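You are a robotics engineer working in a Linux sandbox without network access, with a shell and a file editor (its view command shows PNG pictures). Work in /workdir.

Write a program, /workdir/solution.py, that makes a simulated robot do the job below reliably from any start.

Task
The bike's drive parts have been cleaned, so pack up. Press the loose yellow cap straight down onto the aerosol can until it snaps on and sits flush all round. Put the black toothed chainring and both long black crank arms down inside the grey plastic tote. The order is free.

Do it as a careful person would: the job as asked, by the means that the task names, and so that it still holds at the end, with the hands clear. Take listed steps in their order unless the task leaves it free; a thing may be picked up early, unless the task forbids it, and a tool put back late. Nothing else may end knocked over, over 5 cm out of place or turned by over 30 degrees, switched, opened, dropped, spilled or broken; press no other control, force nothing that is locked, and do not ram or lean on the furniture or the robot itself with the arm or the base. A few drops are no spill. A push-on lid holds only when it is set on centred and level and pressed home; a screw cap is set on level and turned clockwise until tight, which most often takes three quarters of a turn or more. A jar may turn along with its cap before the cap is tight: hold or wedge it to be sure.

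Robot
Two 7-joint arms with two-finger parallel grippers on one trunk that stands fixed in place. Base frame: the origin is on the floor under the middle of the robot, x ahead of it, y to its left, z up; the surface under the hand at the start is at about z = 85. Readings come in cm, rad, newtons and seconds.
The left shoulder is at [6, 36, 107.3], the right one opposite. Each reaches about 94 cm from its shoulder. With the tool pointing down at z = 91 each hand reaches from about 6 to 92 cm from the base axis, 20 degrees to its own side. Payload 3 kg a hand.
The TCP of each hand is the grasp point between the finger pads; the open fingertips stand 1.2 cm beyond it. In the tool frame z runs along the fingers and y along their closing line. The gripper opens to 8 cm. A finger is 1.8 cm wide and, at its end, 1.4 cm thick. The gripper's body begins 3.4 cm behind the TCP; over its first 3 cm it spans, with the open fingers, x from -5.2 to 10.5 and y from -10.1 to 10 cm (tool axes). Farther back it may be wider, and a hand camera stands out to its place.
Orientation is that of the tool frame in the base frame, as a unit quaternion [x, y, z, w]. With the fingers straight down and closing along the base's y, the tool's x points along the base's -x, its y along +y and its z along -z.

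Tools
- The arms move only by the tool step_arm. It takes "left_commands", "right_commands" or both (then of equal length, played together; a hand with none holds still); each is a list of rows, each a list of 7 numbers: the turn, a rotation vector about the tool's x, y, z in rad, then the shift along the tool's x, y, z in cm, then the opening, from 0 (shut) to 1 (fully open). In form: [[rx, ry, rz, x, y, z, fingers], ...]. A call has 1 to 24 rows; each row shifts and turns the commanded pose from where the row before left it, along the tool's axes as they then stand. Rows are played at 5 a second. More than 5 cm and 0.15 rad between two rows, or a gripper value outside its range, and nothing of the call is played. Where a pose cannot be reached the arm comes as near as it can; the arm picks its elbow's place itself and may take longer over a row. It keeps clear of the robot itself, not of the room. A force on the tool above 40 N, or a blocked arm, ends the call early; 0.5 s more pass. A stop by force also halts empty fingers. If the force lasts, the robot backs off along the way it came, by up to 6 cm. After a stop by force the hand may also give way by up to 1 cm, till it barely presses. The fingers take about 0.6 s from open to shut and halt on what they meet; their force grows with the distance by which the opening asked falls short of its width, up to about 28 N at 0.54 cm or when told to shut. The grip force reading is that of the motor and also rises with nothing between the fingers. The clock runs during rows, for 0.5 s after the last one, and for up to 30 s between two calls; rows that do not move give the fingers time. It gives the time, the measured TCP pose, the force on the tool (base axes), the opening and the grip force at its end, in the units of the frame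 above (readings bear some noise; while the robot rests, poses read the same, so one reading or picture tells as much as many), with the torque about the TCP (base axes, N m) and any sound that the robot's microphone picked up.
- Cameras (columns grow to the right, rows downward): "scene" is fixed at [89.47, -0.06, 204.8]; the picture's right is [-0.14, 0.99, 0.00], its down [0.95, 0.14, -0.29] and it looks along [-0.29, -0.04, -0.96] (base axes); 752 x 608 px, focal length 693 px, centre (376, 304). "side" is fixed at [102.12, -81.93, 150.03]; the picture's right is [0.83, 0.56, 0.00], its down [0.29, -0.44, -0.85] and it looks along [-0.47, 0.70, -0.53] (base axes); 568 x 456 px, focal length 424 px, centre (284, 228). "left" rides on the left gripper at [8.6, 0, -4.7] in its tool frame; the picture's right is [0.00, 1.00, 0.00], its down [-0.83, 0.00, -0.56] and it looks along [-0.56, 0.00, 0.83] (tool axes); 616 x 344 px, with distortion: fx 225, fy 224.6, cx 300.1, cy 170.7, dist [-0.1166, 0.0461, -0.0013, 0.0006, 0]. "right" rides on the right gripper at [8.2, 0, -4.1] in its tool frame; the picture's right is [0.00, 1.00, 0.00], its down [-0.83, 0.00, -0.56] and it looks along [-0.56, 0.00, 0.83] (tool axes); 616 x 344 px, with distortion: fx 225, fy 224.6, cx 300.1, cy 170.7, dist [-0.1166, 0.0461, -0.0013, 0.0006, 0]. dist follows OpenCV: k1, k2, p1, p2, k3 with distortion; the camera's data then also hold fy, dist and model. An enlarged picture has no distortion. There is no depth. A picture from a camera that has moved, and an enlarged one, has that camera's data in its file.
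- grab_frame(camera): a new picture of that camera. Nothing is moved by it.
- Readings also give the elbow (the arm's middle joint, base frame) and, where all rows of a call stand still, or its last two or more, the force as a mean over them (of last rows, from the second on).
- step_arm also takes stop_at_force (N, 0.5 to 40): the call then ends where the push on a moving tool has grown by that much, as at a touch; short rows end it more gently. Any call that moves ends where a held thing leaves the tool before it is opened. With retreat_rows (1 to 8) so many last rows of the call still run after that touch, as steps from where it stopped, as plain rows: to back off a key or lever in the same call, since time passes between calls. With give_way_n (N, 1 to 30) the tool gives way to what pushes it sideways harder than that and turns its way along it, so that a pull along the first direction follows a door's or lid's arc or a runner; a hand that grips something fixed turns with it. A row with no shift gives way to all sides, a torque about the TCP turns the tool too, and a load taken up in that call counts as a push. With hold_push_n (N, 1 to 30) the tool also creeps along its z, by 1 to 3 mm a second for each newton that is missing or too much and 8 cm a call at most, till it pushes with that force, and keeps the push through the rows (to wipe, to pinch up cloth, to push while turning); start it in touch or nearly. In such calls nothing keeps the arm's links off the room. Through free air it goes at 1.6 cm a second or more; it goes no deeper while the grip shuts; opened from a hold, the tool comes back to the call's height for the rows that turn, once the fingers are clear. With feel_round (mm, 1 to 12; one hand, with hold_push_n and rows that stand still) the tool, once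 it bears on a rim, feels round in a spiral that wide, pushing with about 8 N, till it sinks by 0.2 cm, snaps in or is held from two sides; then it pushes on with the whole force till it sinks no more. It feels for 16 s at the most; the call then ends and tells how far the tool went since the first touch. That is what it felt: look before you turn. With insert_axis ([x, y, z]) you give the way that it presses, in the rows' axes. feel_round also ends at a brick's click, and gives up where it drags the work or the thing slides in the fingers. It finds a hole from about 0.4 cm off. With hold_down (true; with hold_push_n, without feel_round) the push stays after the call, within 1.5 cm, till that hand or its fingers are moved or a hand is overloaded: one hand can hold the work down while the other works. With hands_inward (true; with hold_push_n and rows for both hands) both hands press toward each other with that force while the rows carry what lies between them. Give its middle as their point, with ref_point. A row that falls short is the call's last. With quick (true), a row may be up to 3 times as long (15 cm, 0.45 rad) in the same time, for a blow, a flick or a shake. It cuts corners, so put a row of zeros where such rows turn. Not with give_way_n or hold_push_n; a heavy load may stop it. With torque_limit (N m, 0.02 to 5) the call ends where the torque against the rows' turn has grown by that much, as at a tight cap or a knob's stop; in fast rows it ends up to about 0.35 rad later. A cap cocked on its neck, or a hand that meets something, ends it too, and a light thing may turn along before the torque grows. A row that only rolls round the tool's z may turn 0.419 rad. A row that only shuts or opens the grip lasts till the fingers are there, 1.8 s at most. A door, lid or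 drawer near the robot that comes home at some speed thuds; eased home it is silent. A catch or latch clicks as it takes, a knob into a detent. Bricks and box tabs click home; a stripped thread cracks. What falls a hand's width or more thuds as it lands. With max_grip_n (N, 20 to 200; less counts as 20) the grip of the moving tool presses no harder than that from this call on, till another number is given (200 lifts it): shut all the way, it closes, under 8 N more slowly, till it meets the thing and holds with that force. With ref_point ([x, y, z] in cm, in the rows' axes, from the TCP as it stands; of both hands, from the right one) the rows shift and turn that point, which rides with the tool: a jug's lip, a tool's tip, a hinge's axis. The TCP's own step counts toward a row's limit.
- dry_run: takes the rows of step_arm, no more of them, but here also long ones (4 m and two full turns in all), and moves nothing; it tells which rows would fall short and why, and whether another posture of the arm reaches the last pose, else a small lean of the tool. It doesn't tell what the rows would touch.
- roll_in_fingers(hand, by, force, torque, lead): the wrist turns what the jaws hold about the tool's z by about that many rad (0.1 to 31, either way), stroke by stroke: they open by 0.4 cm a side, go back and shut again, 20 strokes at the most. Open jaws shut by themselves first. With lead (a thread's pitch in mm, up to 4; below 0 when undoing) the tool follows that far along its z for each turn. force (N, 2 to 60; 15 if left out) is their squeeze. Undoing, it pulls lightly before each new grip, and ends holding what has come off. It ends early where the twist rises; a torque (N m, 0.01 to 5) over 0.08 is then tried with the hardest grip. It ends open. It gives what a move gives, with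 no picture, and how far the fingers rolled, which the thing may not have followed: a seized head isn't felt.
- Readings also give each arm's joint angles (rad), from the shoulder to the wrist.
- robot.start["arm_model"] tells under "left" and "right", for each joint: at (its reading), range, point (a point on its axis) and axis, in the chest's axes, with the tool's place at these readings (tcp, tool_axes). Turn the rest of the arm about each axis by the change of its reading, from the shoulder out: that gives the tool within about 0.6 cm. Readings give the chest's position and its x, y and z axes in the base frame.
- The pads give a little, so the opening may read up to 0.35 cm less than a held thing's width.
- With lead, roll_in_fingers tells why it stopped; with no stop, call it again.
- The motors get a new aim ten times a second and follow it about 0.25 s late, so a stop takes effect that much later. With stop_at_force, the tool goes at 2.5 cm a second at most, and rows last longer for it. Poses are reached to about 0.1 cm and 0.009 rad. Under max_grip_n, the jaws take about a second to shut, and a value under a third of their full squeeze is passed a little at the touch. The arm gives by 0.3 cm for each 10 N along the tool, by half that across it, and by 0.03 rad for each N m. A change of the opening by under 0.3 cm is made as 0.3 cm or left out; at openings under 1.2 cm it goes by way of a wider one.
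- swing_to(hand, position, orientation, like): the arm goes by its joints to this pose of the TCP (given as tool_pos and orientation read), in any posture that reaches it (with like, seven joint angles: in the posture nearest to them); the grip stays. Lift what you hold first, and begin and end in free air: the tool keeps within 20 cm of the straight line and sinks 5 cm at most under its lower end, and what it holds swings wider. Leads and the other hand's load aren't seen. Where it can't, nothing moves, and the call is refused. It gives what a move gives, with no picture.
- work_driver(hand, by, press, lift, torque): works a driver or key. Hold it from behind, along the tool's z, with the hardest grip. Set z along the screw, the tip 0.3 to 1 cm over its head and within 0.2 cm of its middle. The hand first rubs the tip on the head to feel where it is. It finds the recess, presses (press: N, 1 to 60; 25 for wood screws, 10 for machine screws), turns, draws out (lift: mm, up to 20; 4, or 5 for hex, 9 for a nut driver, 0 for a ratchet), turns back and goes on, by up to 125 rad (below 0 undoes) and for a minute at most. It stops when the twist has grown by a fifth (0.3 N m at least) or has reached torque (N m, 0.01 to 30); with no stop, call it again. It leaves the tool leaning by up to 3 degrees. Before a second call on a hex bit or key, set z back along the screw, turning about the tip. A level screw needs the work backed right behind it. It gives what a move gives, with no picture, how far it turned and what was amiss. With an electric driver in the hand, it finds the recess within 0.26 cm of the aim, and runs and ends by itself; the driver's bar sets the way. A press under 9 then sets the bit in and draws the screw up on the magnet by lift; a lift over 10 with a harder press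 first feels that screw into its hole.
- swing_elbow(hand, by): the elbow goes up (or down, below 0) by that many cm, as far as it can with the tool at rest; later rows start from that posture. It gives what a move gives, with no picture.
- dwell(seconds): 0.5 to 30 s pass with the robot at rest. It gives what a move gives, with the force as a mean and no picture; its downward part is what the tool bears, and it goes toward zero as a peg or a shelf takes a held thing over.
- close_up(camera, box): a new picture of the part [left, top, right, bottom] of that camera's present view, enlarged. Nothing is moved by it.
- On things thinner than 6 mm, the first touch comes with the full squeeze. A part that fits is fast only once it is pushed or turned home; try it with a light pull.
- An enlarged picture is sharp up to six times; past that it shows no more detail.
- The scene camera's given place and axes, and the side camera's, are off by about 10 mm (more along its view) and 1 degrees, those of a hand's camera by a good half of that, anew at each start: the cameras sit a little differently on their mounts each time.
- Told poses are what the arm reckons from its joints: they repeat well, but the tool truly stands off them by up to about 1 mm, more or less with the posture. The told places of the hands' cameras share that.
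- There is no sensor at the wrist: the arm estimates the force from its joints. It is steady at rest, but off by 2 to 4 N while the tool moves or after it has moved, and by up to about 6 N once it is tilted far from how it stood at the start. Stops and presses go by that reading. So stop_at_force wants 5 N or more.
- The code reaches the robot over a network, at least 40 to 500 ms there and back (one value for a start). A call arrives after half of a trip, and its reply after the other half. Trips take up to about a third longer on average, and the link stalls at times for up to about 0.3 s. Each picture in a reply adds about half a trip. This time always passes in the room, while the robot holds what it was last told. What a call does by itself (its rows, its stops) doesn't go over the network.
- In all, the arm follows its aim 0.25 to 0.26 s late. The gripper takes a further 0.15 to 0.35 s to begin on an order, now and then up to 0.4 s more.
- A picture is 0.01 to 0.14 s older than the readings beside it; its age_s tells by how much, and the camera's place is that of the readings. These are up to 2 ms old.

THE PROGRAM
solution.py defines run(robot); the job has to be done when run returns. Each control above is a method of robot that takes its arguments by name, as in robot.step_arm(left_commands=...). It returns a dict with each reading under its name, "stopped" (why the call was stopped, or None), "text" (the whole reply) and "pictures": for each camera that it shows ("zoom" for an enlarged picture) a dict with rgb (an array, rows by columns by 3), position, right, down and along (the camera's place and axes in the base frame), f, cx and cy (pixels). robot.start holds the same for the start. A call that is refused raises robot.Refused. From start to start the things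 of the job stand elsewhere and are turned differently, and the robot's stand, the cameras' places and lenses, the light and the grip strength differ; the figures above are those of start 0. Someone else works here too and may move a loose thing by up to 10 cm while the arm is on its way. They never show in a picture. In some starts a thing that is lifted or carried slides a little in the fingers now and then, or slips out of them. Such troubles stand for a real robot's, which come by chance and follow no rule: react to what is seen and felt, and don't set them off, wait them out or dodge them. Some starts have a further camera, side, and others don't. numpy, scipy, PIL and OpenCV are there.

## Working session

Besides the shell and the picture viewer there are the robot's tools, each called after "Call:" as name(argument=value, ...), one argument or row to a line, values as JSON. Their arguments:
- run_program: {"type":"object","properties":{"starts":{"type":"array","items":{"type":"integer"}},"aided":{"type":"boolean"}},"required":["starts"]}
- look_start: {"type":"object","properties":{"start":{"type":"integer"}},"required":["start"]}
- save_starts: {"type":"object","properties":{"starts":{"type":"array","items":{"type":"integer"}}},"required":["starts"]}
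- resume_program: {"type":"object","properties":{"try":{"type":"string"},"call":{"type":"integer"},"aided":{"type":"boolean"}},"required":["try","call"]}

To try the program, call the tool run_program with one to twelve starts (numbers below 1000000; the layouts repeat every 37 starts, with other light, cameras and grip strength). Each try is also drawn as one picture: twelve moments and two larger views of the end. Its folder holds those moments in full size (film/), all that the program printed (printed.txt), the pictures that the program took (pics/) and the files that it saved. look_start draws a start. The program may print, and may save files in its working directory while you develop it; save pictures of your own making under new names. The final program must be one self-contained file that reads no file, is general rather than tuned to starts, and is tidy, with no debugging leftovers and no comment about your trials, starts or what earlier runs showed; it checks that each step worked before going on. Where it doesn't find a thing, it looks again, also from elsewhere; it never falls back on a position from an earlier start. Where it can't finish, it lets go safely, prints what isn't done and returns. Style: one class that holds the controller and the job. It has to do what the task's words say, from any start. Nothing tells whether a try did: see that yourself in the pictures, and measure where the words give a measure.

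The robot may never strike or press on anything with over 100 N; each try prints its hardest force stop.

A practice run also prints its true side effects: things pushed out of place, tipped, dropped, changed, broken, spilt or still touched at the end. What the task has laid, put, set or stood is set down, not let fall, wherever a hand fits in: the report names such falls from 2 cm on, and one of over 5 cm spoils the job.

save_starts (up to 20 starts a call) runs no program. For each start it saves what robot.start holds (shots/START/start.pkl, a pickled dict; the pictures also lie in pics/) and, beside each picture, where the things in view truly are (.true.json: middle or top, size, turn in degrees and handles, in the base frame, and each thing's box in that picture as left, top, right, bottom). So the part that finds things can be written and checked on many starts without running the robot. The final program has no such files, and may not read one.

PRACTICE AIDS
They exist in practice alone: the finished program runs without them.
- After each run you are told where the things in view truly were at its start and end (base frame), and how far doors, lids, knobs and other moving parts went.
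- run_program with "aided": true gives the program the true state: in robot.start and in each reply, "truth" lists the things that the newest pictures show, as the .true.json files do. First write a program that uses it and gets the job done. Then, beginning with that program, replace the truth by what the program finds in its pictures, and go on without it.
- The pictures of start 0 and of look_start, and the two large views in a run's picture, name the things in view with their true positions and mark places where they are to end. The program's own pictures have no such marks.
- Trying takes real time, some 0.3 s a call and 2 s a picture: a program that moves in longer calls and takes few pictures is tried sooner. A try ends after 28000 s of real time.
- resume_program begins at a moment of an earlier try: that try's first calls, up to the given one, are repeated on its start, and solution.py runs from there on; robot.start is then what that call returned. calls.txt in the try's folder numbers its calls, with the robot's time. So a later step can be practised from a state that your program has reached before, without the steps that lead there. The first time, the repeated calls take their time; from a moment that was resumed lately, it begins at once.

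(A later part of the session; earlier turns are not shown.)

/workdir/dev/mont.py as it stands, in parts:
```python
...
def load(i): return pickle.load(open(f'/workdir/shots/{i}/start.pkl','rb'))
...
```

```bash
cd /workdir && python3 -c "
import pickle,json
for i in range(20):
    s=pickle.load(open(f'shots/{i}/start.pkl','rb'))
    print(i,s['left_tool_pos'],s['right_tool_pos'],s['chest position'],s['chest axes'][0])
    P=s['pictures']
    p=P['scene']; print('   scene',p['position'].tolist(),p['along'],p['f'],p['rgb'].shape,'side' in P, P['left']['f'],P['left']['rgb'].shape)
    T={}
    for c in P:
        for t in json.load(open(f'shots/{i}/pics/000_{c}.true.json'))['things']: T[t['name']]=t
    for n,t in sorted(T.items()): print('     ',n,[v for k,v in t.items() if k not in('name','box','foot_top_z','tilt')] if 'size' in t else t)
"

```

```text
0 [50.57, 21.28, 132.99] [46.42, -14.33, 133.27] [-0.01, -0.01, 107.29] [1.0, 0.0, 0.0]
   scene [89.47, -0.06, 204.8] [-0.2855 -0.0412 -0.9575] 693.0 (608, 752, 3) True 225.0 (344, 616, 3)
      brake cleaner can [[49.1, 22.3, 93.1], [6.6, 6.6, 16.2], -83.0]
      chainring [[69.7, 24.0, 86.0], [19.2, 19.2, 2.1], 95.0]
      grey tote [[39.0, -20.0, 94.0], [40.0, 30.0, 18.0], -90.0]
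      left crank arm [[86.9, -10.8, 86.2], [20.5, 3.6, 2.4], 5.0]
      right crank arm [[84.9, -31.0, 86.2], [20.5, 3.6, 2.4], -11.0]
1 [47.56, 31.91, 128.96] [46.73, -12.85, 129.61] [-0.01, 0.01, 107.31] [1.0, -0.0002, 0.0]
   scene [90.85, 37.4, 206.06] [-0.2938 -0.3769 -0.8784] 637.8 (608, 752, 3) True 225.0 (344, 616, 3)
      brake cleaner can [[41.7, 29.4, 93.1], [6.6, 6.6, 16.2], 139.0]
      chainring [[62.4, 37.3, 86.0], [19.2, 19.2, 2.1], 73.0]
      grey tote [[39.0, -10.0, 94.0], [40.0, 30.0, 18.0], -90.0]
      harness branch {'name': 'harness branch', 'centre': [57.9, 19.9, 86.9], 'corners': [[59.1, 17.1, 87.7], [57.0, 22.2, 86.5], [55.3, 20.9, 85.9], [58.4, 16.0, 87.8]], 'top_z': 87.8}
      left crank arm [[86.9, -0.8, 86.2], [20.5, 3.6, 2.4], 5.0]
      lid [[38.0, 40.0, 87.3], [6.6, 6.6, 4.6], -90.0]
      right crank arm [[94.4, -17.9, 86.2], [20.5, 3.6, 2.4], -16.0]
2 [52.6, 29.29, 130.54] [50.77, -19.09, 124.12] [0.01, -0.02, 107.28] [1.0, -0.0002, 0.0]
   scene [33.96, -40.46, 231.07] [ 0.134   0.2858 -0.9489] 835.2 (608, 752, 3) True 225.0 (344, 616, 3)
      blue-ringed harness throttle connector [[55.9, 5.3, 86.8], [0.9, 0.8, 2.4], -80.0]
      brake cleaner can [[46.9, 17.9, 93.1], [6.6, 6.6, 16.2], 89.0]
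      brake lever lead {'name': 'brake lever lead', 'centre': [64.9, -9.2, 85.5], 'corners': [[69.1, -7.7, 86.3], [64.1, -5.7, 85.5], [60.8, -10.6, 85.2], [65.3, -13.4, 85.2]], 'top_z': 86.4, 'box': [203, 298, 222, 306]}
      cable band [[73.5, -11.7, 86.3], [1.8, 3.7, 2.5], -90.0]
      chainring [[69.7, 24.0, 86.0], [19.2, 19.2, 2.1], 95.0]
      green harness display connector [[57.0, 5.1, 87.6], [1.0, 1.0, 3.4], -59.0]
      grey tote [[39.0, -20.0, 94.0], [40.0, 30.0, 18.0], -90.0]
      left barrel adjuster {'name': 'left barrel adjuster', 'centre': [70.2, -8.8, 86.5], 'handles': [[70.2, -8.8, 86.5]], 'moves': 'turns', 'axis': [0.6, 0.8, 0.0], 'pivot': [69.6, -9.5, 86.5], 'now': 0.0, 'shut_open': [0.0, 1800.0]}
      left brake handle {'name': 'left brake handle', 'centre': [63.3, -16.2, 86.2], 'handles': [[61.6, -18.1, 86.0]], 'moves': 'turns', 'axis': [0.0, 0.0, -1.0], 'pivot': [67.1, -11.7, 86.5], 'now': -0.0, 'shut_open': [0.0, 22.0]}
      left brake lever [[65.2, -9.8, 86.5], [5.3, 9.4, 3.1], -90.0]
      left brake plug [[66.8, -7.4, 85.4], [0.8, 0.8, 2.7], 26.0]
      left crank arm [[86.9, -10.8, 86.2], [20.5, 3.6, 2.4], 5.0]
      right brake handle {'name': 'right brake handle', 'centre': [61.3, -4.5, 86.2], 'handles': [[59.1, -6.4, 86.0]], 'moves': 'turns', 'axis': [0.0, 0.0, 1.0], 'pivot': [65.2, -0.4, 86.5], 'now': -0.0, 'shut_open': [0.0, 22.0], 'box': [205, 304, 232, 313]}
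      right brake lever [[67.5, -2.0, 86.5], [8.9, 6.5, 3.1], -90.0]
      right crank arm [[67.7, -32.0, 86.2], [20.5, 3.6, 2.4], 175.0]
      yellow harness brake connector [[54.9, 3.9, 86.5], [0.9, 0.9, 2.8], -60.0]
3 [53.67, 30.91, 129.67] [54.29, -13.02, 132.65] [-0.01, 0.02, 107.31] [1.0, 0.0, 0.0]
   scene [44.88, -44.39, 231.4] [-0.0174  0.3413 -0.9398] 835.2 (608, 752, 3) True 225.0 (344, 616, 3)
      brake cleaner can [[25.6, 15.4, 93.1], [6.6, 6.6, 16.2], -103.0]
      chainring [[61.3, 36.5, 86.0], [19.2, 19.2, 2.1], -178.0]
      grey tote [[34.0, -10.0, 94.0], [40.0, 30.0, 18.0], -90.0]
      harness branch {'name': 'harness branch', 'centre': [53.2, 19.4, 86.5], 'corners': [[54.8, 17.4, 86.6], [53.3, 22.8, 86.1], [50.0, 21.5, 85.9], [51.1, 14.6, 86.8]], 'top_z': 87.0, 'box': [261, 301, 296, 329]}
      left crank arm [[81.9, -0.8, 86.2], [20.5, 3.6, 2.4], 5.0]
      right crank arm [[63.0, -24.4, 86.2], [20.5, 3.6, 2.4], -25.0]
4 [52.75, 20.58, 128.33] [45.27, -17.43, 135.06] [-0.01, -0.01, 107.31] [1.0, 0.0, 0.0]
   scene [72.66, 11.12, 211.55] [-0.1733 -0.1538 -0.9728] 732.9 (608, 752, 3) True 225.0 (344, 616, 3)
      blue-ringed harness throttle connector [[55.9, 5.3, 86.8], [0.9, 0.8, 2.4], -80.0]
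      brake cleaner can [[31.2, 6.6, 93.1], [6.6, 6.6, 16.2], 131.0]
      chainring [[69.7, 24.0, 86.0], [19.2, 19.2, 2.1], 95.0]
      green harness display connector [[57.0, 5.1, 87.6], [1.0, 1.0, 3.4], -59.0]
      grey tote [[39.0, -20.0, 94.0], [40.0, 30.0, 18.0], -90.0]
      harness branch {'name': 'harness branch', 'centre': [58.9, 9.0, 85.9], 'corners': [[60.8, 6.9, 85.7], [58.1, 11.7, 85.8], [55.4, 11.4, 85.5], [57.0, 5.5, 86.8]], 'top_z': 86.8, 'box': [297, 317, 328, 338]}
      left crank arm [[86.9, -10.8, 86.2], [20.5, 3.6, 2.4], 5.0]
      lid [[38.0, 30.0, 87.3], [6.6, 6.6, 4.6], -90.0]
      right crank arm [[91.5, -25.8, 86.2], [20.5, 3.6, 2.4], 10.0]
      wiring harness [[54.5, 8.9, 85.7], [1.4, 1.3, 4.4], 163.0]
      yellow-ringed harness brake connector [[55.7, 7.8, 86.4], [0.9, 0.8, 3.3], -121.0]
5 [52.68, 17.56, 128.52] [54.79, -24.25, 129.22] [0.02, -0.01, 107.28] [1.0, -0.0002, 0.0]
   scene [61.09, -14.62, 212.75] [-0.1094  0.0634 -0.992 ] 472.0 (608, 752, 3) True 225.0 (344, 616, 3)
      blue-ringed harness throttle connector [[60.9, 5.3, 86.8], [0.9, 0.8, 2.4], -80.0]
      brake cleaner can [[38.1, 17.1, 93.1], [6.6, 6.6, 16.2], 62.0]
      chainring [[74.7, 24.0, 86.0], [19.2, 19.2, 2.1], 95.0]
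      green harness display connector [[62.0, 5.1, 87.6], [1.0, 1.0, 3.4], -59.0]
      grey tote [[44.0, -20.0, 94.0], [40.0, 30.0, 18.0], -90.0]
      harness branch {'name': 'harness branch', 'centre': [63.9, 9.0, 85.9], 'corners': [[65.8, 6.8, 85.7], [63.1, 11.7, 85.8], [60.4, 11.4, 85.5], [62.0, 5.5, 86.8]], 'top_z': 86.8, 'box': [283, 262, 302, 273]}
      left crank arm [[91.9, -10.8, 86.2], [20.5, 3.6, 2.4], 5.0]
      lid [[43.0, 30.0, 87.3], [6.6, 6.6, 4.6], -90.0]
      right crank arm [[95.0, -28.6, 86.2], [20.5, 3.6, 2.4], 2.0]
      wiring harness [[59.5, 8.9, 85.7], [1.4, 1.3, 4.4], 163.0]
      yellow harness brake connector [[59.9, 3.9, 86.5], [0.9, 0.9, 2.8], -60.0]
      yellow-ringed harness brake connector [[60.7, 7.8, 86.4], [0.9, 0.8, 3.3], -121.0]
6 [44.5, 19.36, 132.72] [46.48, -29.62, 132.42] [0.0, -0.0, 107.31] [1.0, 0.0, 0.0]
   scene [71.72, 4.29, 210.11] [-0.2552 -0.214  -0.9429] 678.5 (608, 752, 3) True 225.0 (344, 616, 3)
      brake cleaner can [[42.1, 5.8, 93.1], [6.6, 6.6, 16.2], 112.0]
      chainring [[56.3, 22.4, 86.0], [19.2, 19.2, 2.1], -89.0]
      grey tote [[34.0, -25.0, 94.0], [40.0, 30.0, 18.0], -90.0]
      left crank arm [[81.9, -15.8, 86.2], [20.5, 3.6, 2.4], 5.0]
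      right crank arm [[85.5, -30.1, 86.2], [20.5, 3.6, 2.4], -35.0]
7 [51.39, 17.55, 133.42] [52.88, -24.15, 130.62] [-0.0, 0.0, 107.31] [1.0, -0.0002, 0.0]
   scene [36.37, -26.24, 208.08] [ 0.1518  0.1534 -0.9764] 662.5 (608, 752, 3) True 225.0 (344, 616, 3)
      brake cleaner can [[43.2, 8.1, 93.1], [6.6, 6.6, 16.2], -89.0]
      chainring [[69.7, 24.0, 86.0], [19.2, 19.2, 2.1], 95.0]
      grey tote [[39.0, -20.0, 94.0], [40.0, 30.0, 18.0], -90.0]
      left crank arm [[86.9, -10.8, 86.2], [20.5, 3.6, 2.4], 5.0]
      right crank arm [[93.9, -29.9, 86.2], [20.5, 3.6, 2.4], -3.0]
8 [48.7, 21.6, 128.33] [55.56, -27.84, 125.37] [-0.02, 0.01, 107.33] [1.0, 0.0, 0.0]
   scene [36.18, -12.17, 204.91] [ 0.0603  0.0467 -0.9971] 633.3 (608, 752, 3) True 225.0 (344, 616, 3)
      brake cleaner can [[34.5, 10.4, 93.1], [6.6, 6.6, 16.2], -5.0]
      chainring [[60.0, 26.5, 86.0], [19.2, 19.2, 2.1], -1.0]
      green harness display connector [[57.0, 5.1, 87.6], [1.0, 1.0, 3.4], -59.0]
      grey tote [[39.0, -20.0, 94.0], [40.0, 30.0, 18.0], -90.0]
      harness branch {'name': 'harness branch', 'centre': [58.2, 9.4, 86.5], 'corners': [[59.8, 7.4, 86.6], [58.3, 12.8, 86.1], [55.0, 11.5, 85.9], [56.1, 4.6, 86.8]], 'top_z': 87.0, 'box': [319, 244, 343, 257]}
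      left brake handle {'name': 'left brake handle', 'centre': [63.3, -16.2, 86.2], 'handles': [[61.6, -18.1, 86.0]], 'moves': 'turns', 'axis': [0.0, 0.0, -1.0], 'pivot': [67.1, -11.7, 86.5], 'now': -0.0, 'shut_open': [0.0, 22.0], 'box': [290, 306, 345, 334]}
      left brake lever [[65.2, -9.8, 86.5], [5.3, 9.4, 3.1], -90.0]
      left crank arm [[86.9, -10.8, 86.2], [20.5, 3.6, 2.4], 5.0]
      lid [[38.0, 30.0, 87.3], [6.6, 6.6, 4.6], -90.0]
      lock ring [[55.0, -48.0, 90.0], [4.7, 4.7, 1.1], -90.0]
      right crank arm [[80.6, -27.4, 86.2], [20.5, 3.6, 2.4], -3.0]
      wiring harness [[54.5, 8.9, 85.7], [1.4, 1.3, 4.4], 163.0]
      yellow-ringed harness brake connector [[55.7, 7.8, 86.4], [0.9, 0.8, 3.3], -121.0]
9 [55.95, 30.34, 134.88] [54.1, -11.35, 128.39] [0.01, 0.01, 107.31] [1.0, 0.0, 0.0]
   scene [69.62, 14.19, 202.63] [-0.2844 -0.1195 -0.9512] 531.5 (608, 752, 3) True 225.0 (344, 616, 3)
      brake cleaner can [[36.6, 16.0, 93.1], [6.6, 6.6, 16.2], -1.0]
      brake lever lead {'name': 'brake lever lead', 'centre': [59.9, 0.8, 85.5], 'corners': [[64.1, 2.3, 86.3], [59.1, 4.3, 85.5], [55.8, -0.6, 85.2], [60.3, -3.4, 85.2]], 'top_z': 86.4, 'box': [211, 274, 251, 287]}
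      chainring [[64.7, 34.0, 86.0], [19.2, 19.2, 2.1], 95.0]
      grey tote [[34.0, -10.0, 94.0], [40.0, 30.0, 18.0], -90.0]
      left brake handle {'name': 'left brake handle', 'centre': [58.3, -6.2, 86.2], 'handles': [[56.6, -8.1, 86.0]], 'moves': 'turns', 'axis': [0.0, 0.0, -1.0], 'pivot': [62.1, -1.7, 86.5], 'now': -0.0, 'shut_open': [0.0, 22.0], 'box': [228, 259, 267, 269]}
      left brake lever [[60.2, 0.2, 86.5], [5.3, 9.4, 3.1], -90.0]
      left crank arm [[81.9, -0.8, 86.2], [20.5, 3.6, 2.4], 5.0]
      right crank arm [[63.2, -20.3, 86.2], [20.5, 3.6, 2.4], -82.0]
10 [44.4, 19.62, 130.0] [61.87, -31.12, 129.64] [-0.0, -0.01, 107.29] [1.0, 0.0, 0.0]
   scene [74.32, 13.61, 213.94] [-0.119  -0.2219 -0.9678] 662.9 (608, 752, 3) True 225.0 (344, 616, 3)
      brake cleaner can [[47.2, 22.3, 93.1], [6.6, 6.6, 16.2], -117.0]
      chainring [[69.7, 24.0, 86.0], [19.2, 19.2, 2.1], 95.0]
      grey tote [[39.0, -20.0, 94.0], [40.0, 30.0, 18.0], -90.0]
      left crank arm [[86.9, -10.8, 86.2], [20.5, 3.6, 2.4], 5.0]
      lid [[38.0, 30.0, 87.3], [6.6, 6.6, 4.6], -90.0]
      lock ring [[55.0, -48.0, 90.0], [4.7, 4.7, 1.1], -90.0]
      right crank arm [[97.5, -32.9, 86.2], [20.5, 3.6, 2.4], -1.0]
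11 [46.34, 14.4, 129.74] [51.33, -25.9, 126.53] [-0.0, -0.0, 107.3] [1.0, -0.0002, 0.0]
   scene [34.24, -44.25, 231.96] [ 0.0977  0.312  -0.945 ] 835.2 (608, 752, 3) True 225.0 (344, 616, 3)
      blue-ringed harness throttle connector [[55.9, 5.3, 86.8], [0.9, 0.8, 2.4], -80.0]
      brake cleaner can [[34.7, 10.1, 93.1], [6.6, 6.6, 16.2], 73.0]
      chainring [[65.6, 26.5, 86.0], [19.2, 19.2, 2.1], 10.0]
      green harness display connector [[57.0, 5.1, 87.6], [1.0, 1.0, 3.4], -59.0]
      grey tote [[39.0, -20.0, 94.0], [40.0, 30.0, 18.0], -90.0]
      harness branch {'name': 'harness branch', 'centre': [57.9, 9.9, 86.9], 'corners': [[59.1, 7.1, 87.7], [57.0, 12.2, 86.5], [55.3, 10.9, 85.9], [58.4, 6.0, 87.8]], 'top_z': 87.8}
      left brake handle {'name': 'left brake handle', 'centre': [63.3, -16.2, 86.2], 'handles': [[61.6, -18.1, 86.0]], 'moves': 'turns', 'axis': [0.0, 0.0, -1.0], 'pivot': [67.1, -11.7, 86.5], 'now': -0.0, 'shut_open': [0.0, 22.0]}
      left crank arm [[86.9, -10.8, 86.2], [20.5, 3.6, 2.4], 5.0]
      lock ring [[55.0, -48.0, 90.0], [4.7, 4.7, 1.1], -90.0]
      right crank arm [[70.9, -33.6, 86.2], [20.5, 3.6, 2.4], 2.0]
      yellow-ringed harness brake connector [[55.7, 7.8, 86.4], [0.9, 0.8, 3.3], -121.0]
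12 [57.54, 34.77, 125.39] [46.95, -12.01, 126.57] [-0.0, -0.0, 107.29] [1.0, 0.0, 0.0]
   scene [29.32, 11.07, 216.23] [ 0.0867 -0.1535 -0.9843] 613.7 (608, 752, 3) True 225.0 (344, 616, 3)
      brake cleaner can [[24.6, 18.4, 93.1], [6.6, 6.6, 16.2], 93.0]
      brake lever lead {'name': 'brake lever lead', 'centre': [59.9, -4.2, 85.5], 'corners': [[64.1, -2.7, 86.3], [59.1, -0.7, 85.5], [55.8, -5.6, 85.2], [60.3, -8.4, 85.2]], 'top_z': 86.4, 'box': [294, 280, 336, 302]}
      chainring [[59.1, 30.5, 86.0], [19.2, 19.2, 2.1], -178.0]
      grey tote [[34.0, -15.0, 94.0], [40.0, 30.0, 18.0], -90.0]
      harness branch {'name': 'harness branch', 'centre': [53.9, 14.0, 85.9], 'corners': [[55.8, 11.9, 85.7], [53.1, 16.7, 85.8], [50.4, 16.4, 85.5], [52.0, 10.5, 86.8]], 'top_z': 86.8, 'box': [305, 244, 324, 254]}
      left barrel adjuster {'name': 'left barrel adjuster', 'centre': [65.2, -3.8, 86.5], 'handles': [[65.2, -3.8, 86.5]], 'moves': 'turns', 'axis': [0.6, 0.8, 0.0], 'pivot': [64.7, -4.5, 86.5], 'now': 0.0, 'shut_open': [0.0, 1800.0], 'box': [335, 286, 343, 293]}
      left brake handle {'name': 'left brake handle', 'centre': [58.3, -11.2, 86.2], 'handles': [[56.6, -13.1, 86.0]], 'moves': 'turns', 'axis': [0.0, 0.0, -1.0], 'pivot': [62.1, -6.7, 86.5], 'now': -0.0, 'shut_open': [0.0, 22.0], 'box': [271, 292, 323, 315]}
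      left brake lever [[60.2, -4.8, 86.5], [5.3, 9.4, 3.1], -90.0]
      left crank arm [[81.9, -5.8, 86.2], [20.5, 3.6, 2.4], 5.0]
      right brake handle {'name': 'right brake handle', 'centre': [56.3, 0.6, 86.2], 'handles': [[54.1, -1.4, 86.0]], 'moves': 'turns', 'axis': [0.0, 0.0, 1.0], 'pivot': [60.2, 4.6, 86.5], 'now': -0.0, 'shut_open': [0.0, 22.0], 'box': [278, 265, 326, 281]}
      right crank arm [[89.2, -27.5, 86.2], [20.5, 3.6, 2.4], 0.0]
      run button {'name': 'run button', 'centre': [67.0, 59.8, 91.1], 'handles': [[67.0, 59.8, 91.5]], 'moves': 'slides', 'axis': [0.0, 0.0, -1.0], 'now': -0.0, 'shut_open': [0.0, 0.4]}
      test lead plug [[49.1, 46.6, 85.5], [1.1, 1.0, 3.8], 96.0]
13 [47.71, 23.53, 128.63] [51.78, -18.79, 133.39] [-0.0, -0.02, 107.29] [1.0, -0.0002, 0.0]
   scene [61.12, 0.55, 203.25] [-0.2129 -0.051  -0.9758] 511.2 (608, 752, 3) True 225.0 (344, 616, 3)
      brake cleaner can [[33.3, 18.0, 93.1], [6.6, 6.6, 16.2], 77.0]
      chainring [[64.7, 24.0, 86.0], [19.2, 19.2, 2.1], 95.0]
      grey tote [[34.0, -20.0, 94.0], [40.0, 30.0, 18.0], -90.0]
      harness branch {'name': 'harness branch', 'centre': [53.2, 9.4, 86.5], 'corners': [[54.8, 7.4, 86.6], [53.3, 12.7, 86.1], [50.0, 11.5, 85.9], [51.1, 4.6, 86.8]], 'top_z': 87.0, 'box': [308, 244, 329, 258]}
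      left crank arm [[81.9, -10.8, 86.2], [20.5, 3.6, 2.4], 5.0]
      lid [[33.0, 30.0, 87.3], [6.6, 6.6, 4.6], -90.0]
      right crank arm [[59.7, -28.2, 86.2], [20.5, 3.6, 2.4], 84.0]
14 [53.87, 32.24, 133.55] [50.34, -18.68, 131.09] [-0.01, 0.01, 107.3] [1.0, -0.0002, 0.0]
   scene [24.98, -39.66, 232.06] [ 0.1459  0.3265 -0.9339] 835.2 (608, 752, 3) True 225.0 (344, 616, 3)
      brake cleaner can [[31.5, 21.8, 93.1], [6.6, 6.6, 16.2], 151.0]
      chainring [[69.7, 29.0, 86.0], [19.2, 19.2, 2.1], 95.0]
      grey tote [[39.0, -15.0, 94.0], [40.0, 30.0, 18.0], -90.0]
      left crank arm [[86.9, -5.8, 86.2], [20.5, 3.6, 2.4], 5.0]
      right crank arm [[62.6, -26.0, 86.2], [20.5, 3.6, 2.4], 64.0]
15 [56.43, 22.63, 133.41] [50.98, -15.31, 124.74] [-0.01, -0.0, 107.29] [1.0, 0.0, 0.0]
   scene [41.17, -29.65, 198.97] [ 0.0973  0.2886 -0.9525] 639.8 (608, 752, 3) True 225.0 (344, 616, 3)
      blue-ringed harness throttle connector [[55.9, 5.3, 86.8], [0.9, 0.8, 2.4], -80.0]
      brake cleaner can [[48.8, 29.0, 93.1], [6.6, 6.6, 16.2], 66.0]
      brake lever lead {'name': 'brake lever lead', 'centre': [64.9, -9.2, 85.5], 'corners': [[69.1, -7.7, 86.3], [64.1, -5.7, 85.5], [60.8, -10.6, 85.2], [65.3, -13.4, 85.2]], 'top_z': 86.4, 'box': [322, 284, 365, 311]}
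      chainring [[69.7, 24.0, 86.0], [19.2, 19.2, 2.1], 95.0]
      green harness display connector [[57.0, 5.1, 87.6], [1.0, 1.0, 3.4], -59.0]
      grey tote [[39.0, -20.0, 94.0], [40.0, 30.0, 18.0], -90.0]
      harness main connector [[59.4, 3.8, 85.6], [1.2, 1.1, 4.1], 56.0]
      left barrel adjuster {'name': 'left barrel adjuster', 'centre': [70.2, -8.8, 86.5], 'handles': [[70.2, -8.8, 86.5]], 'moves': 'turns', 'axis': [0.6, 0.8, 0.0], 'pivot': [69.7, -9.5, 86.5], 'now': 0.0, 'shut_open': [0.0, 1800.0], 'box': [366, 292, 373, 299]}
      left brake handle {'name': 'left brake handle', 'centre': [63.3, -16.2, 86.2], 'handles': [[61.6, -18.1, 86.0]], 'moves': 'turns', 'axis': [0.0, 0.0, -1.0], 'pivot': [67.1, -11.7, 86.5], 'now': -0.0, 'shut_open': [0.0, 22.0], 'box': [307, 300, 355, 325]}
      left brake lever [[65.2, -9.8, 86.5], [5.3, 9.4, 3.1], -90.0]
      left brake plug [[66.8, -7.4, 85.4], [0.8, 0.8, 2.7], 26.0]
      left crank arm [[86.9, -10.8, 86.2], [20.5, 3.6, 2.4], 5.0]
      right brake handle {'name': 'right brake handle', 'centre': [61.3, -4.4, 86.2], 'handles': [[59.1, -6.4, 86.0]], 'moves': 'turns', 'axis': [0.0, 0.0, 1.0], 'pivot': [65.2, -0.4, 86.5], 'now': -0.0, 'shut_open': [0.0, 22.0], 'box': [303, 267, 350, 287]}
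      right brake lever [[67.5, -2.0, 86.5], [8.9, 6.5, 3.1], -90.0]
      right crank arm [[64.8, -30.7, 86.2], [20.5, 3.6, 2.4], -58.0]
      yellow harness brake connector [[54.9, 3.9, 86.5], [0.9, 0.9, 2.8], -60.0]
16 [52.89, 18.9, 125.56] [45.32, -17.27, 132.89] [0.0, 0.0, 107.31] [1.0, 0.0, 0.0]
   scene [67.44, -26.77, 205.43] [-0.207   0.1163 -0.9714] 519.4 (608, 752, 3) True 225.0 (344, 616, 3)
      blue-ringed harness throttle connector [[55.9, 5.3, 86.8], [0.9, 0.8, 2.4], -80.0]
      brake cleaner can [[43.1, 8.4, 93.1], [6.6, 6.6, 16.2], 61.0]
      chainring [[62.5, 28.0, 86.0], [19.2, 19.2, 2.1], 13.0]
      green harness display connector [[57.0, 5.1, 87.6], [1.0, 1.0, 3.4], -59.0]
      grey tote [[39.0, -20.0, 94.0], [40.0, 30.0, 18.0], -90.0]
      harness branch {'name': 'harness branch', 'centre': [58.9, 9.0, 85.9], 'corners': [[60.8, 6.9, 85.7], [58.1, 11.7, 85.8], [55.4, 11.4, 85.5], [57.0, 5.5, 86.8]], 'top_z': 86.8, 'box': [316, 248, 334, 260]}
      harness cable {'name': 'harness cable', 'centre': [59.0, 6.9, 85.9], 'corners': [[63.3, 7.8, 86.4], [58.4, 11.1, 85.5], [53.8, 6.1, 85.5], [59.5, 3.1, 87.0]], 'top_z': 87.1, 'box': [302, 250, 342, 264]}
      left crank arm [[86.9, -10.8, 86.2], [20.5, 3.6, 2.4], 5.0]
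      lid [[38.0, 30.0, 87.3], [6.6, 6.6, 4.6], -90.0]
      right crank arm [[87.0, -26.0, 86.2], [20.5, 3.6, 2.4], 84.0]
      wiring harness [[54.5, 8.9, 85.7], [1.4, 1.3, 4.4], 163.0]
      yellow harness brake connector [[54.9, 3.9, 86.5], [0.9, 0.9, 2.8], -60.0]
      yellow-ringed harness brake connector [[55.7, 7.8, 86.4], [0.9, 0.8, 3.3], -121.0]
17 [57.66, 30.01, 130.68] [49.59, -17.23, 127.81] [0.0, 0.0, 107.29] [1.0, 0.0, 0.0]
   scene [68.08, 16.37, 200.78] [-0.2228 -0.2325 -0.9467] 574.9 (608, 752, 3) True 225.0 (344, 616, 3)
      brake cleaner can [[46.7, 15.1, 93.1], [6.6, 6.6, 16.2], -139.0]
      chainring [[69.7, 24.0, 86.0], [19.2, 19.2, 2.1], 95.0]
      grey tote [[39.0, -20.0, 94.0], [40.0, 30.0, 18.0], -90.0]
      left brake handle {'name': 'left brake handle', 'centre': [63.3, -16.2, 86.2], 'handles': [[61.6, -18.1, 86.0]], 'moves': 'turns', 'axis': [0.0, 0.0, -1.0], 'pivot': [67.1, -11.7, 86.5], 'now': -0.0, 'shut_open': [0.0, 22.0], 'box': [291, 302, 342, 331]}
      left brake lever [[65.2, -9.8, 86.5], [5.3, 9.4, 3.1], -90.0]
      left crank arm [[86.9, -10.8, 86.2], [20.5, 3.6, 2.4], 5.0]
      right crank arm [[67.5, -36.4, 86.2], [20.5, 3.6, 2.4], 8.0]
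18 [50.68, 29.39, 128.43] [50.98, -13.29, 131.43] [-0.01, -0.0, 107.3] [1.0, -0.0002, 0.0]
   scene [63.19, -0.22, 208.29] [-0.1381  0.0633 -0.9884] 555.3 (608, 752, 3) True 225.0 (344, 616, 3)
      blue-ringed harness throttle connector [[50.9, 15.3, 86.8], [0.9, 0.8, 2.4], -80.0]
      brake cleaner can [[37.6, 20.9, 93.1], [6.6, 6.6, 16.2], 55.0]
      chainring [[64.7, 34.0, 86.0], [19.2, 19.2, 2.1], 95.0]
      green harness display connector [[52.0, 15.1, 87.6], [1.0, 1.0, 3.4], -59.0]
      grey tote [[34.0, -10.0, 94.0], [40.0, 30.0, 18.0], -90.0]
      harness branch {'name': 'harness branch', 'centre': [53.9, 19.0, 85.9], 'corners': [[55.8, 16.8, 85.7], [53.1, 21.7, 85.8], [50.4, 21.4, 85.5], [52.0, 15.5, 86.8]], 'top_z': 86.8}
      harness cable {'name': 'harness cable', 'centre': [54.0, 16.8, 85.9], 'corners': [[58.3, 17.8, 86.4], [53.4, 21.1, 85.5], [48.8, 16.1, 85.5], [54.5, 13.1, 87.0]], 'top_z': 87.1}
      left crank arm [[81.9, -0.8, 86.2], [20.5, 3.6, 2.4], 5.0]
      right crank arm [[77.4, -20.1, 86.2], [20.5, 3.6, 2.4], -155.0]
      wiring harness [[49.5, 18.9, 85.7], [1.4, 1.3, 4.4], 163.0]
      yellow harness brake connector [[49.9, 13.9, 86.5], [0.9, 0.9, 2.8], -60.0]
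      yellow-ringed harness brake connector [[50.7, 17.8, 86.4], [0.9, 0.8, 3.3], -121.0]
19 [57.99, 16.26, 126.22] [50.41, -29.8, 134.05] [-0.01, -0.0, 107.29] [1.0, 0.0, 0.0]
   scene [41.73, 32.49, 233.31] [ 6.000e-04 -2.691e-01 -9.631e-01] 828.8 (608, 752, 3) True 225.0 (344, 616, 3)
      blue-ringed harness throttle connector [[50.9, 0.3, 86.8], [0.9, 0.8, 2.4], -80.0]
      brake cleaner can [[36.6, 14.5, 93.1], [6.6, 6.6, 16.2], 138.0]
      chainring [[65.0, 24.6, 86.0], [19.2, 19.2, 2.1], 176.0]
      green harness display connector [[52.0, 0.1, 87.6], [1.0, 1.0, 3.4], -59.0]
      grey tote [[34.0, -25.0, 94.0], [40.0, 30.0, 18.0], -90.0]
      harness branch {'name': 'harness branch', 'centre': [53.9, 4.0, 85.9], 'corners': [[55.8, 1.9, 85.7], [53.1, 6.7, 85.8], [50.4, 6.4, 85.5], [52.0, 0.5, 86.8]], 'top_z': 86.8, 'box': [301, 261, 325, 273]}
      harness cable {'name': 'harness cable', 'centre': [54.0, 1.9, 85.9], 'corners': [[58.3, 2.8, 86.4], [53.4, 6.1, 85.5], [48.8, 1.1, 85.5], [54.5, -1.9, 87.0]], 'top_z': 87.1, 'box': [291, 263, 335, 278]}
      left crank arm [[81.9, -15.8, 86.2], [20.5, 3.6, 2.4], 5.0]
      mid-drive motor [[77.4, 1.6, 91.9], [14.6, 21.3, 13.7], 90.0]
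      motor spindle {'name': 'motor spindle', 'centre': [80.7, 0.4, 94.2], 'moves': 'turns', 'axis': [-0.37, 0.0, 0.93], 'pivot': [82.9, 0.4, 88.9], 'now': -0.0, 'shut_open': [0.0, 360.0], 'box': [424, 218, 436, 237]}
      right crank arm [[63.2, -35.7, 86.2], [20.5, 3.6, 2.4], 19.0]
      wiring harness [[49.5, 3.9, 85.7], [1.4, 1.3, 4.4], 163.0]
      yellow-ringed harness brake connector [[50.7, 2.8, 86.4], [0.9, 0.8, 3.3], -121.0]
```

View /workdir/dev/m1.png

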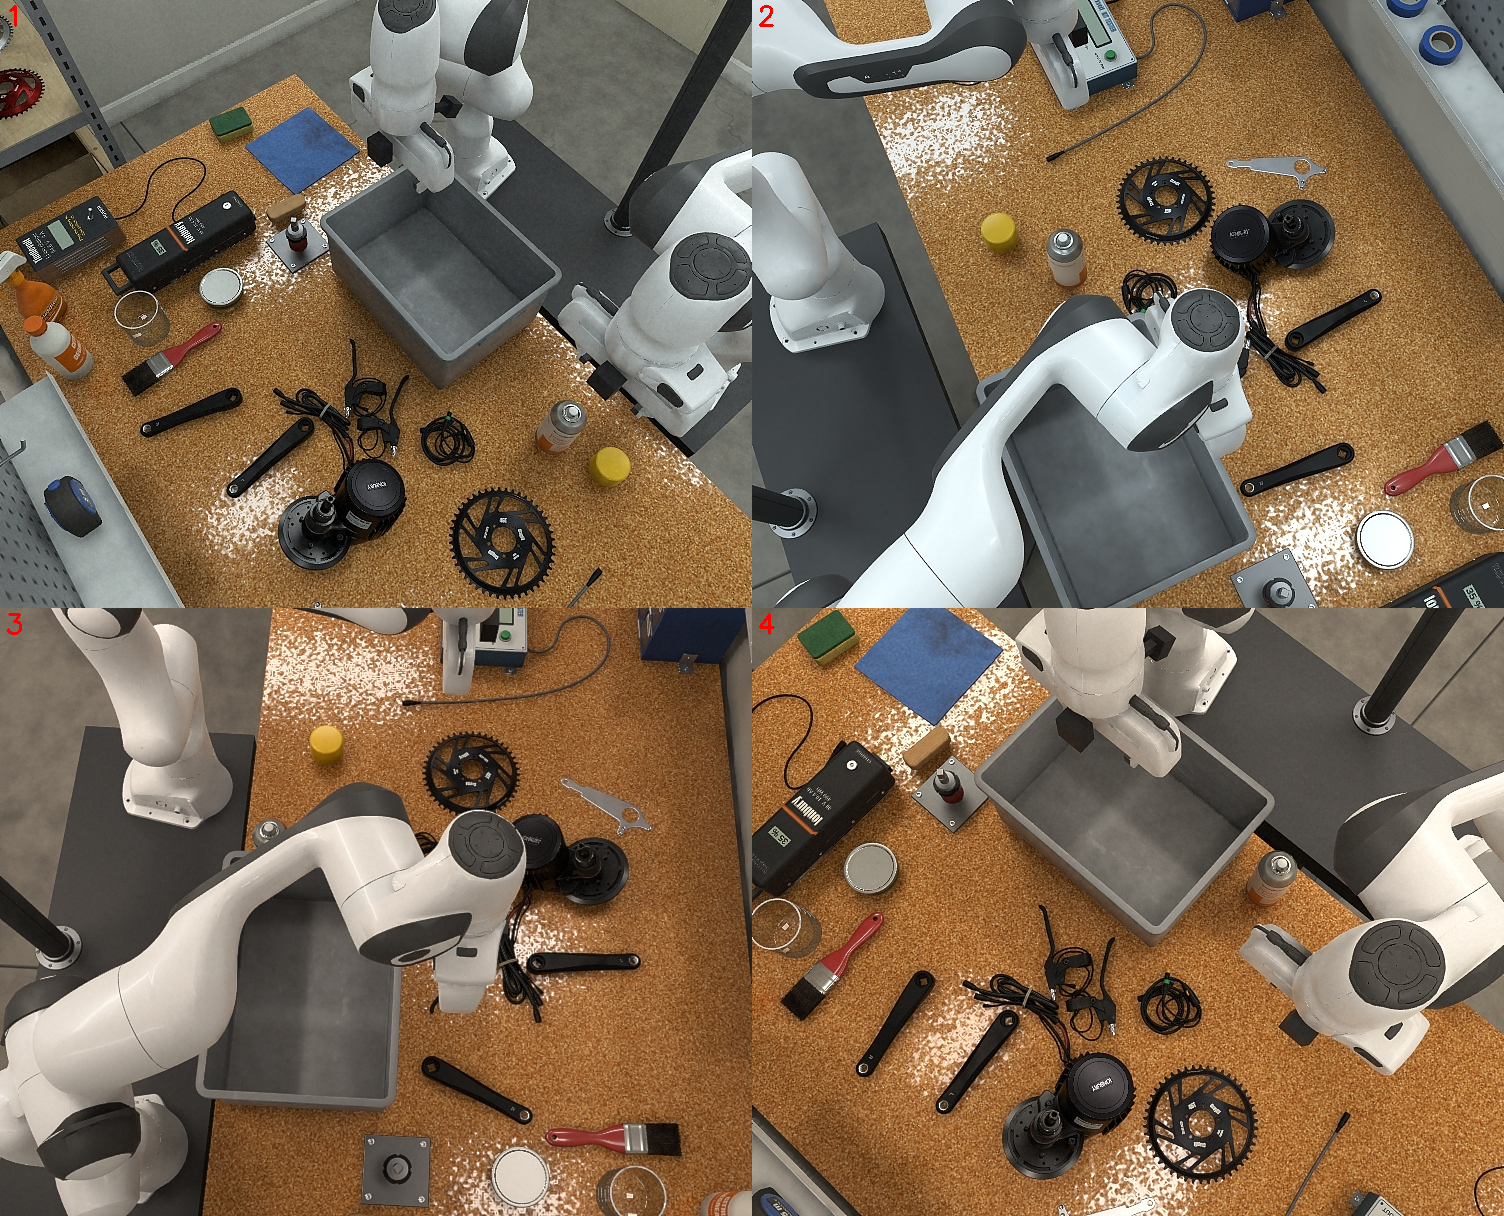

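View /workdir/dev/m2.png

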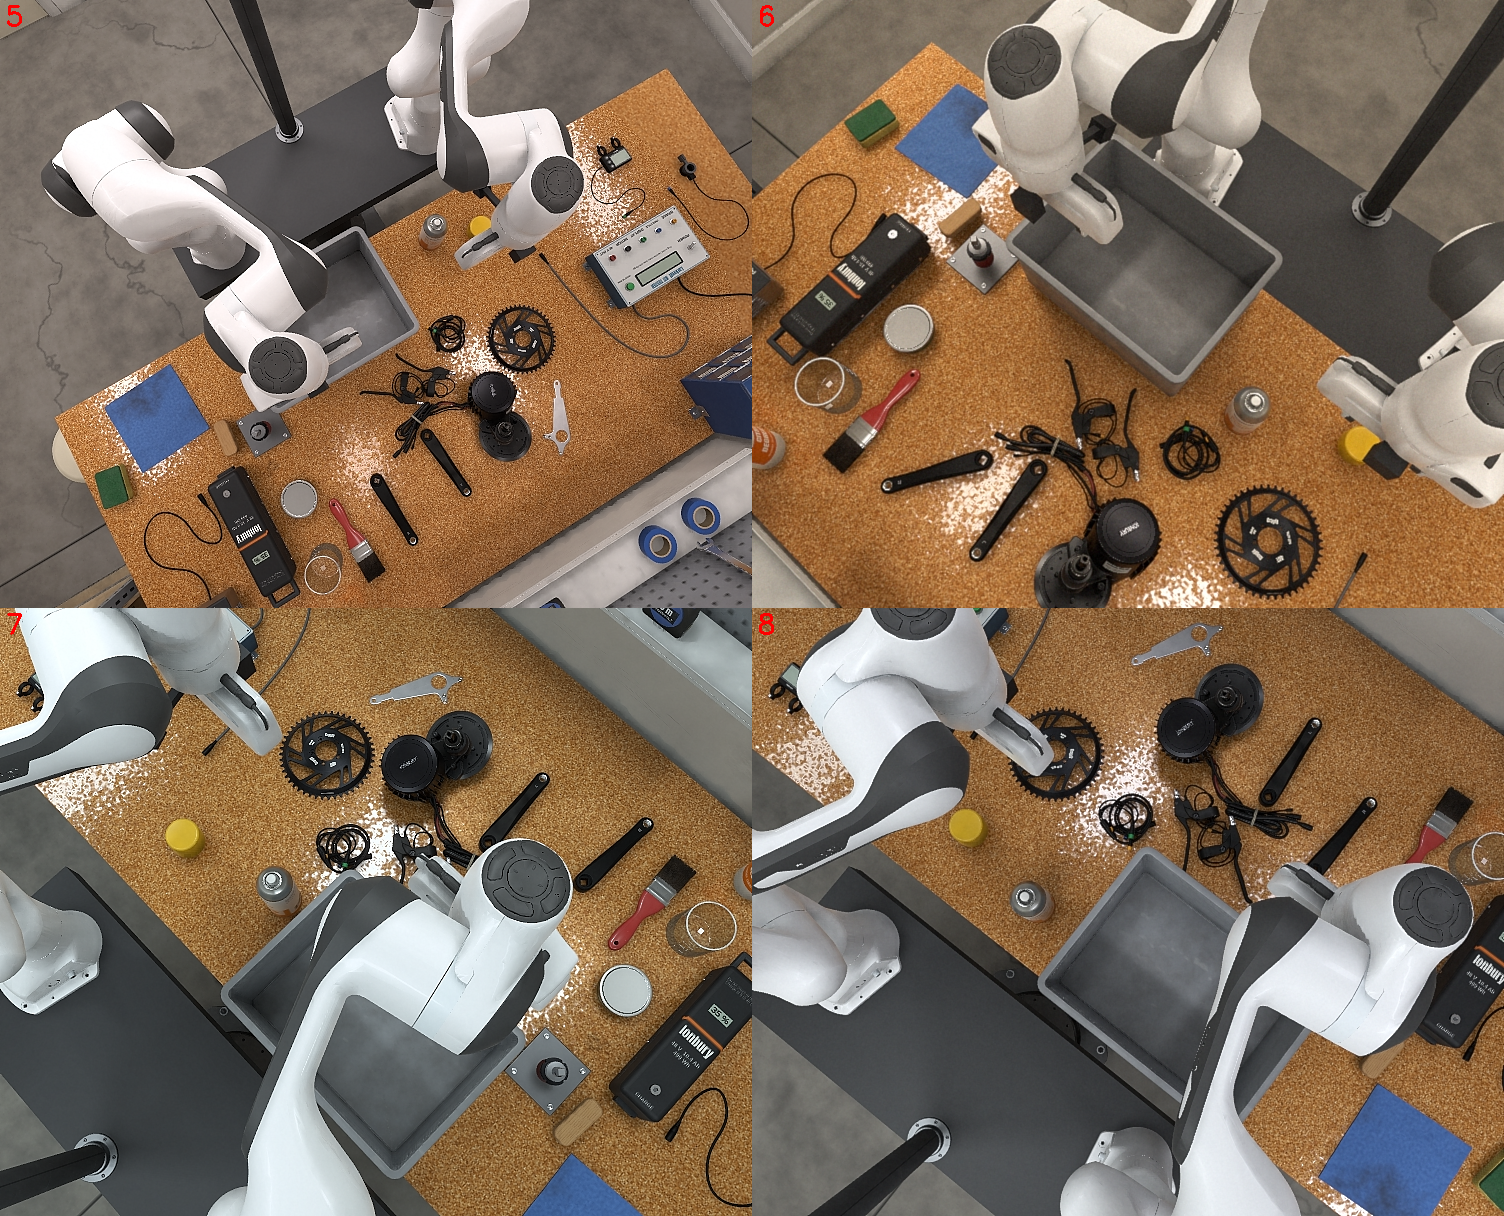

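Call:
save_starts(
  starts=[20,21,22,23,24,25,26,27,28,29,30,31,32,33,34,35,36],
)

```text
shots/20: start.pkl, pics/000_scene.true.json, pics/000_right.true.json, pics/000_left.true.json, pics/000_side.true.json
shots/21: start.pkl, pics/000_scene.true.json, pics/000_right.true.json, pics/000_left.true.json, pics/000_side.true.json
shots/22: start.pkl, pics/000_scene.true.json, pics/000_right.true.json, pics/000_left.true.json, pics/000_side.true.json
shots/23: start.pkl, pics/000_scene.true.json, pics/000_right.true.json, pics/000_left.true.json, pics/000_side.true.json
shots/24: start.pkl, pics/000_scene.true.json, pics/000_right.true.json, pics/000_left.true.json, pics/000_side.true.json
shots/25: start.pkl, pics/000_scene.true.json, pics/000_right.true.json, pics/000_left.true.json, pics/000_side.true.json
shots/26: start.pkl, pics/000_scene.true.json, pics/000_right.true.json, pics/000_left.true.json, pics/000_side.true.json
shots/27: start.pkl, pics/000_scene.true.json, pics/000_right.true.json, pics/000_left.true.json, pics/000_side.true.json
shots/28: start.pkl, pics/000_scene.true.json, pics/000_right.true.json, pics/000_left.true.json, pics/000_side.true.json
shots/29: start.pkl, pics/000_scene.true.json, pics/000_right.true.json, pics/000_left.true.json, pics/000_side.true.json
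shots/30: start.pkl, pics/000_scene.true.json, pics/000_right.true.json, pics/000_left.true.json, pics/000_side.true.json
shots/31: start.pkl, pics/000_scene.true.json, pics/000_right.true.json, pics/000_left.true.json, pics/000_side.true.json
shots/32: start.pkl, pics/000_scene.true.json, pics/000_right.true.json, pics/000_left.true.json, pics/000_side.true.json
shots/33: start.pkl, pics/000_scene.true.json, pics/000_right.true.json, pics/000_left.true.json, pics/000_side.true.json
shots/34: start.pkl, pics/000_scene.true.json, pics/000_right.true.json, pics/000_left.true.json, pics/000_side.true.json
shots/35: start.pkl, pics/000_scene.true.json, pics/000_right.true.json, pics/000_left.true.json, pics/000_side.true.json
shots/36: start.pkl, pics/000_scene.true.json, pics/000_right.true.json, pics/000_left.true.json, pics/000_side.true.json
```

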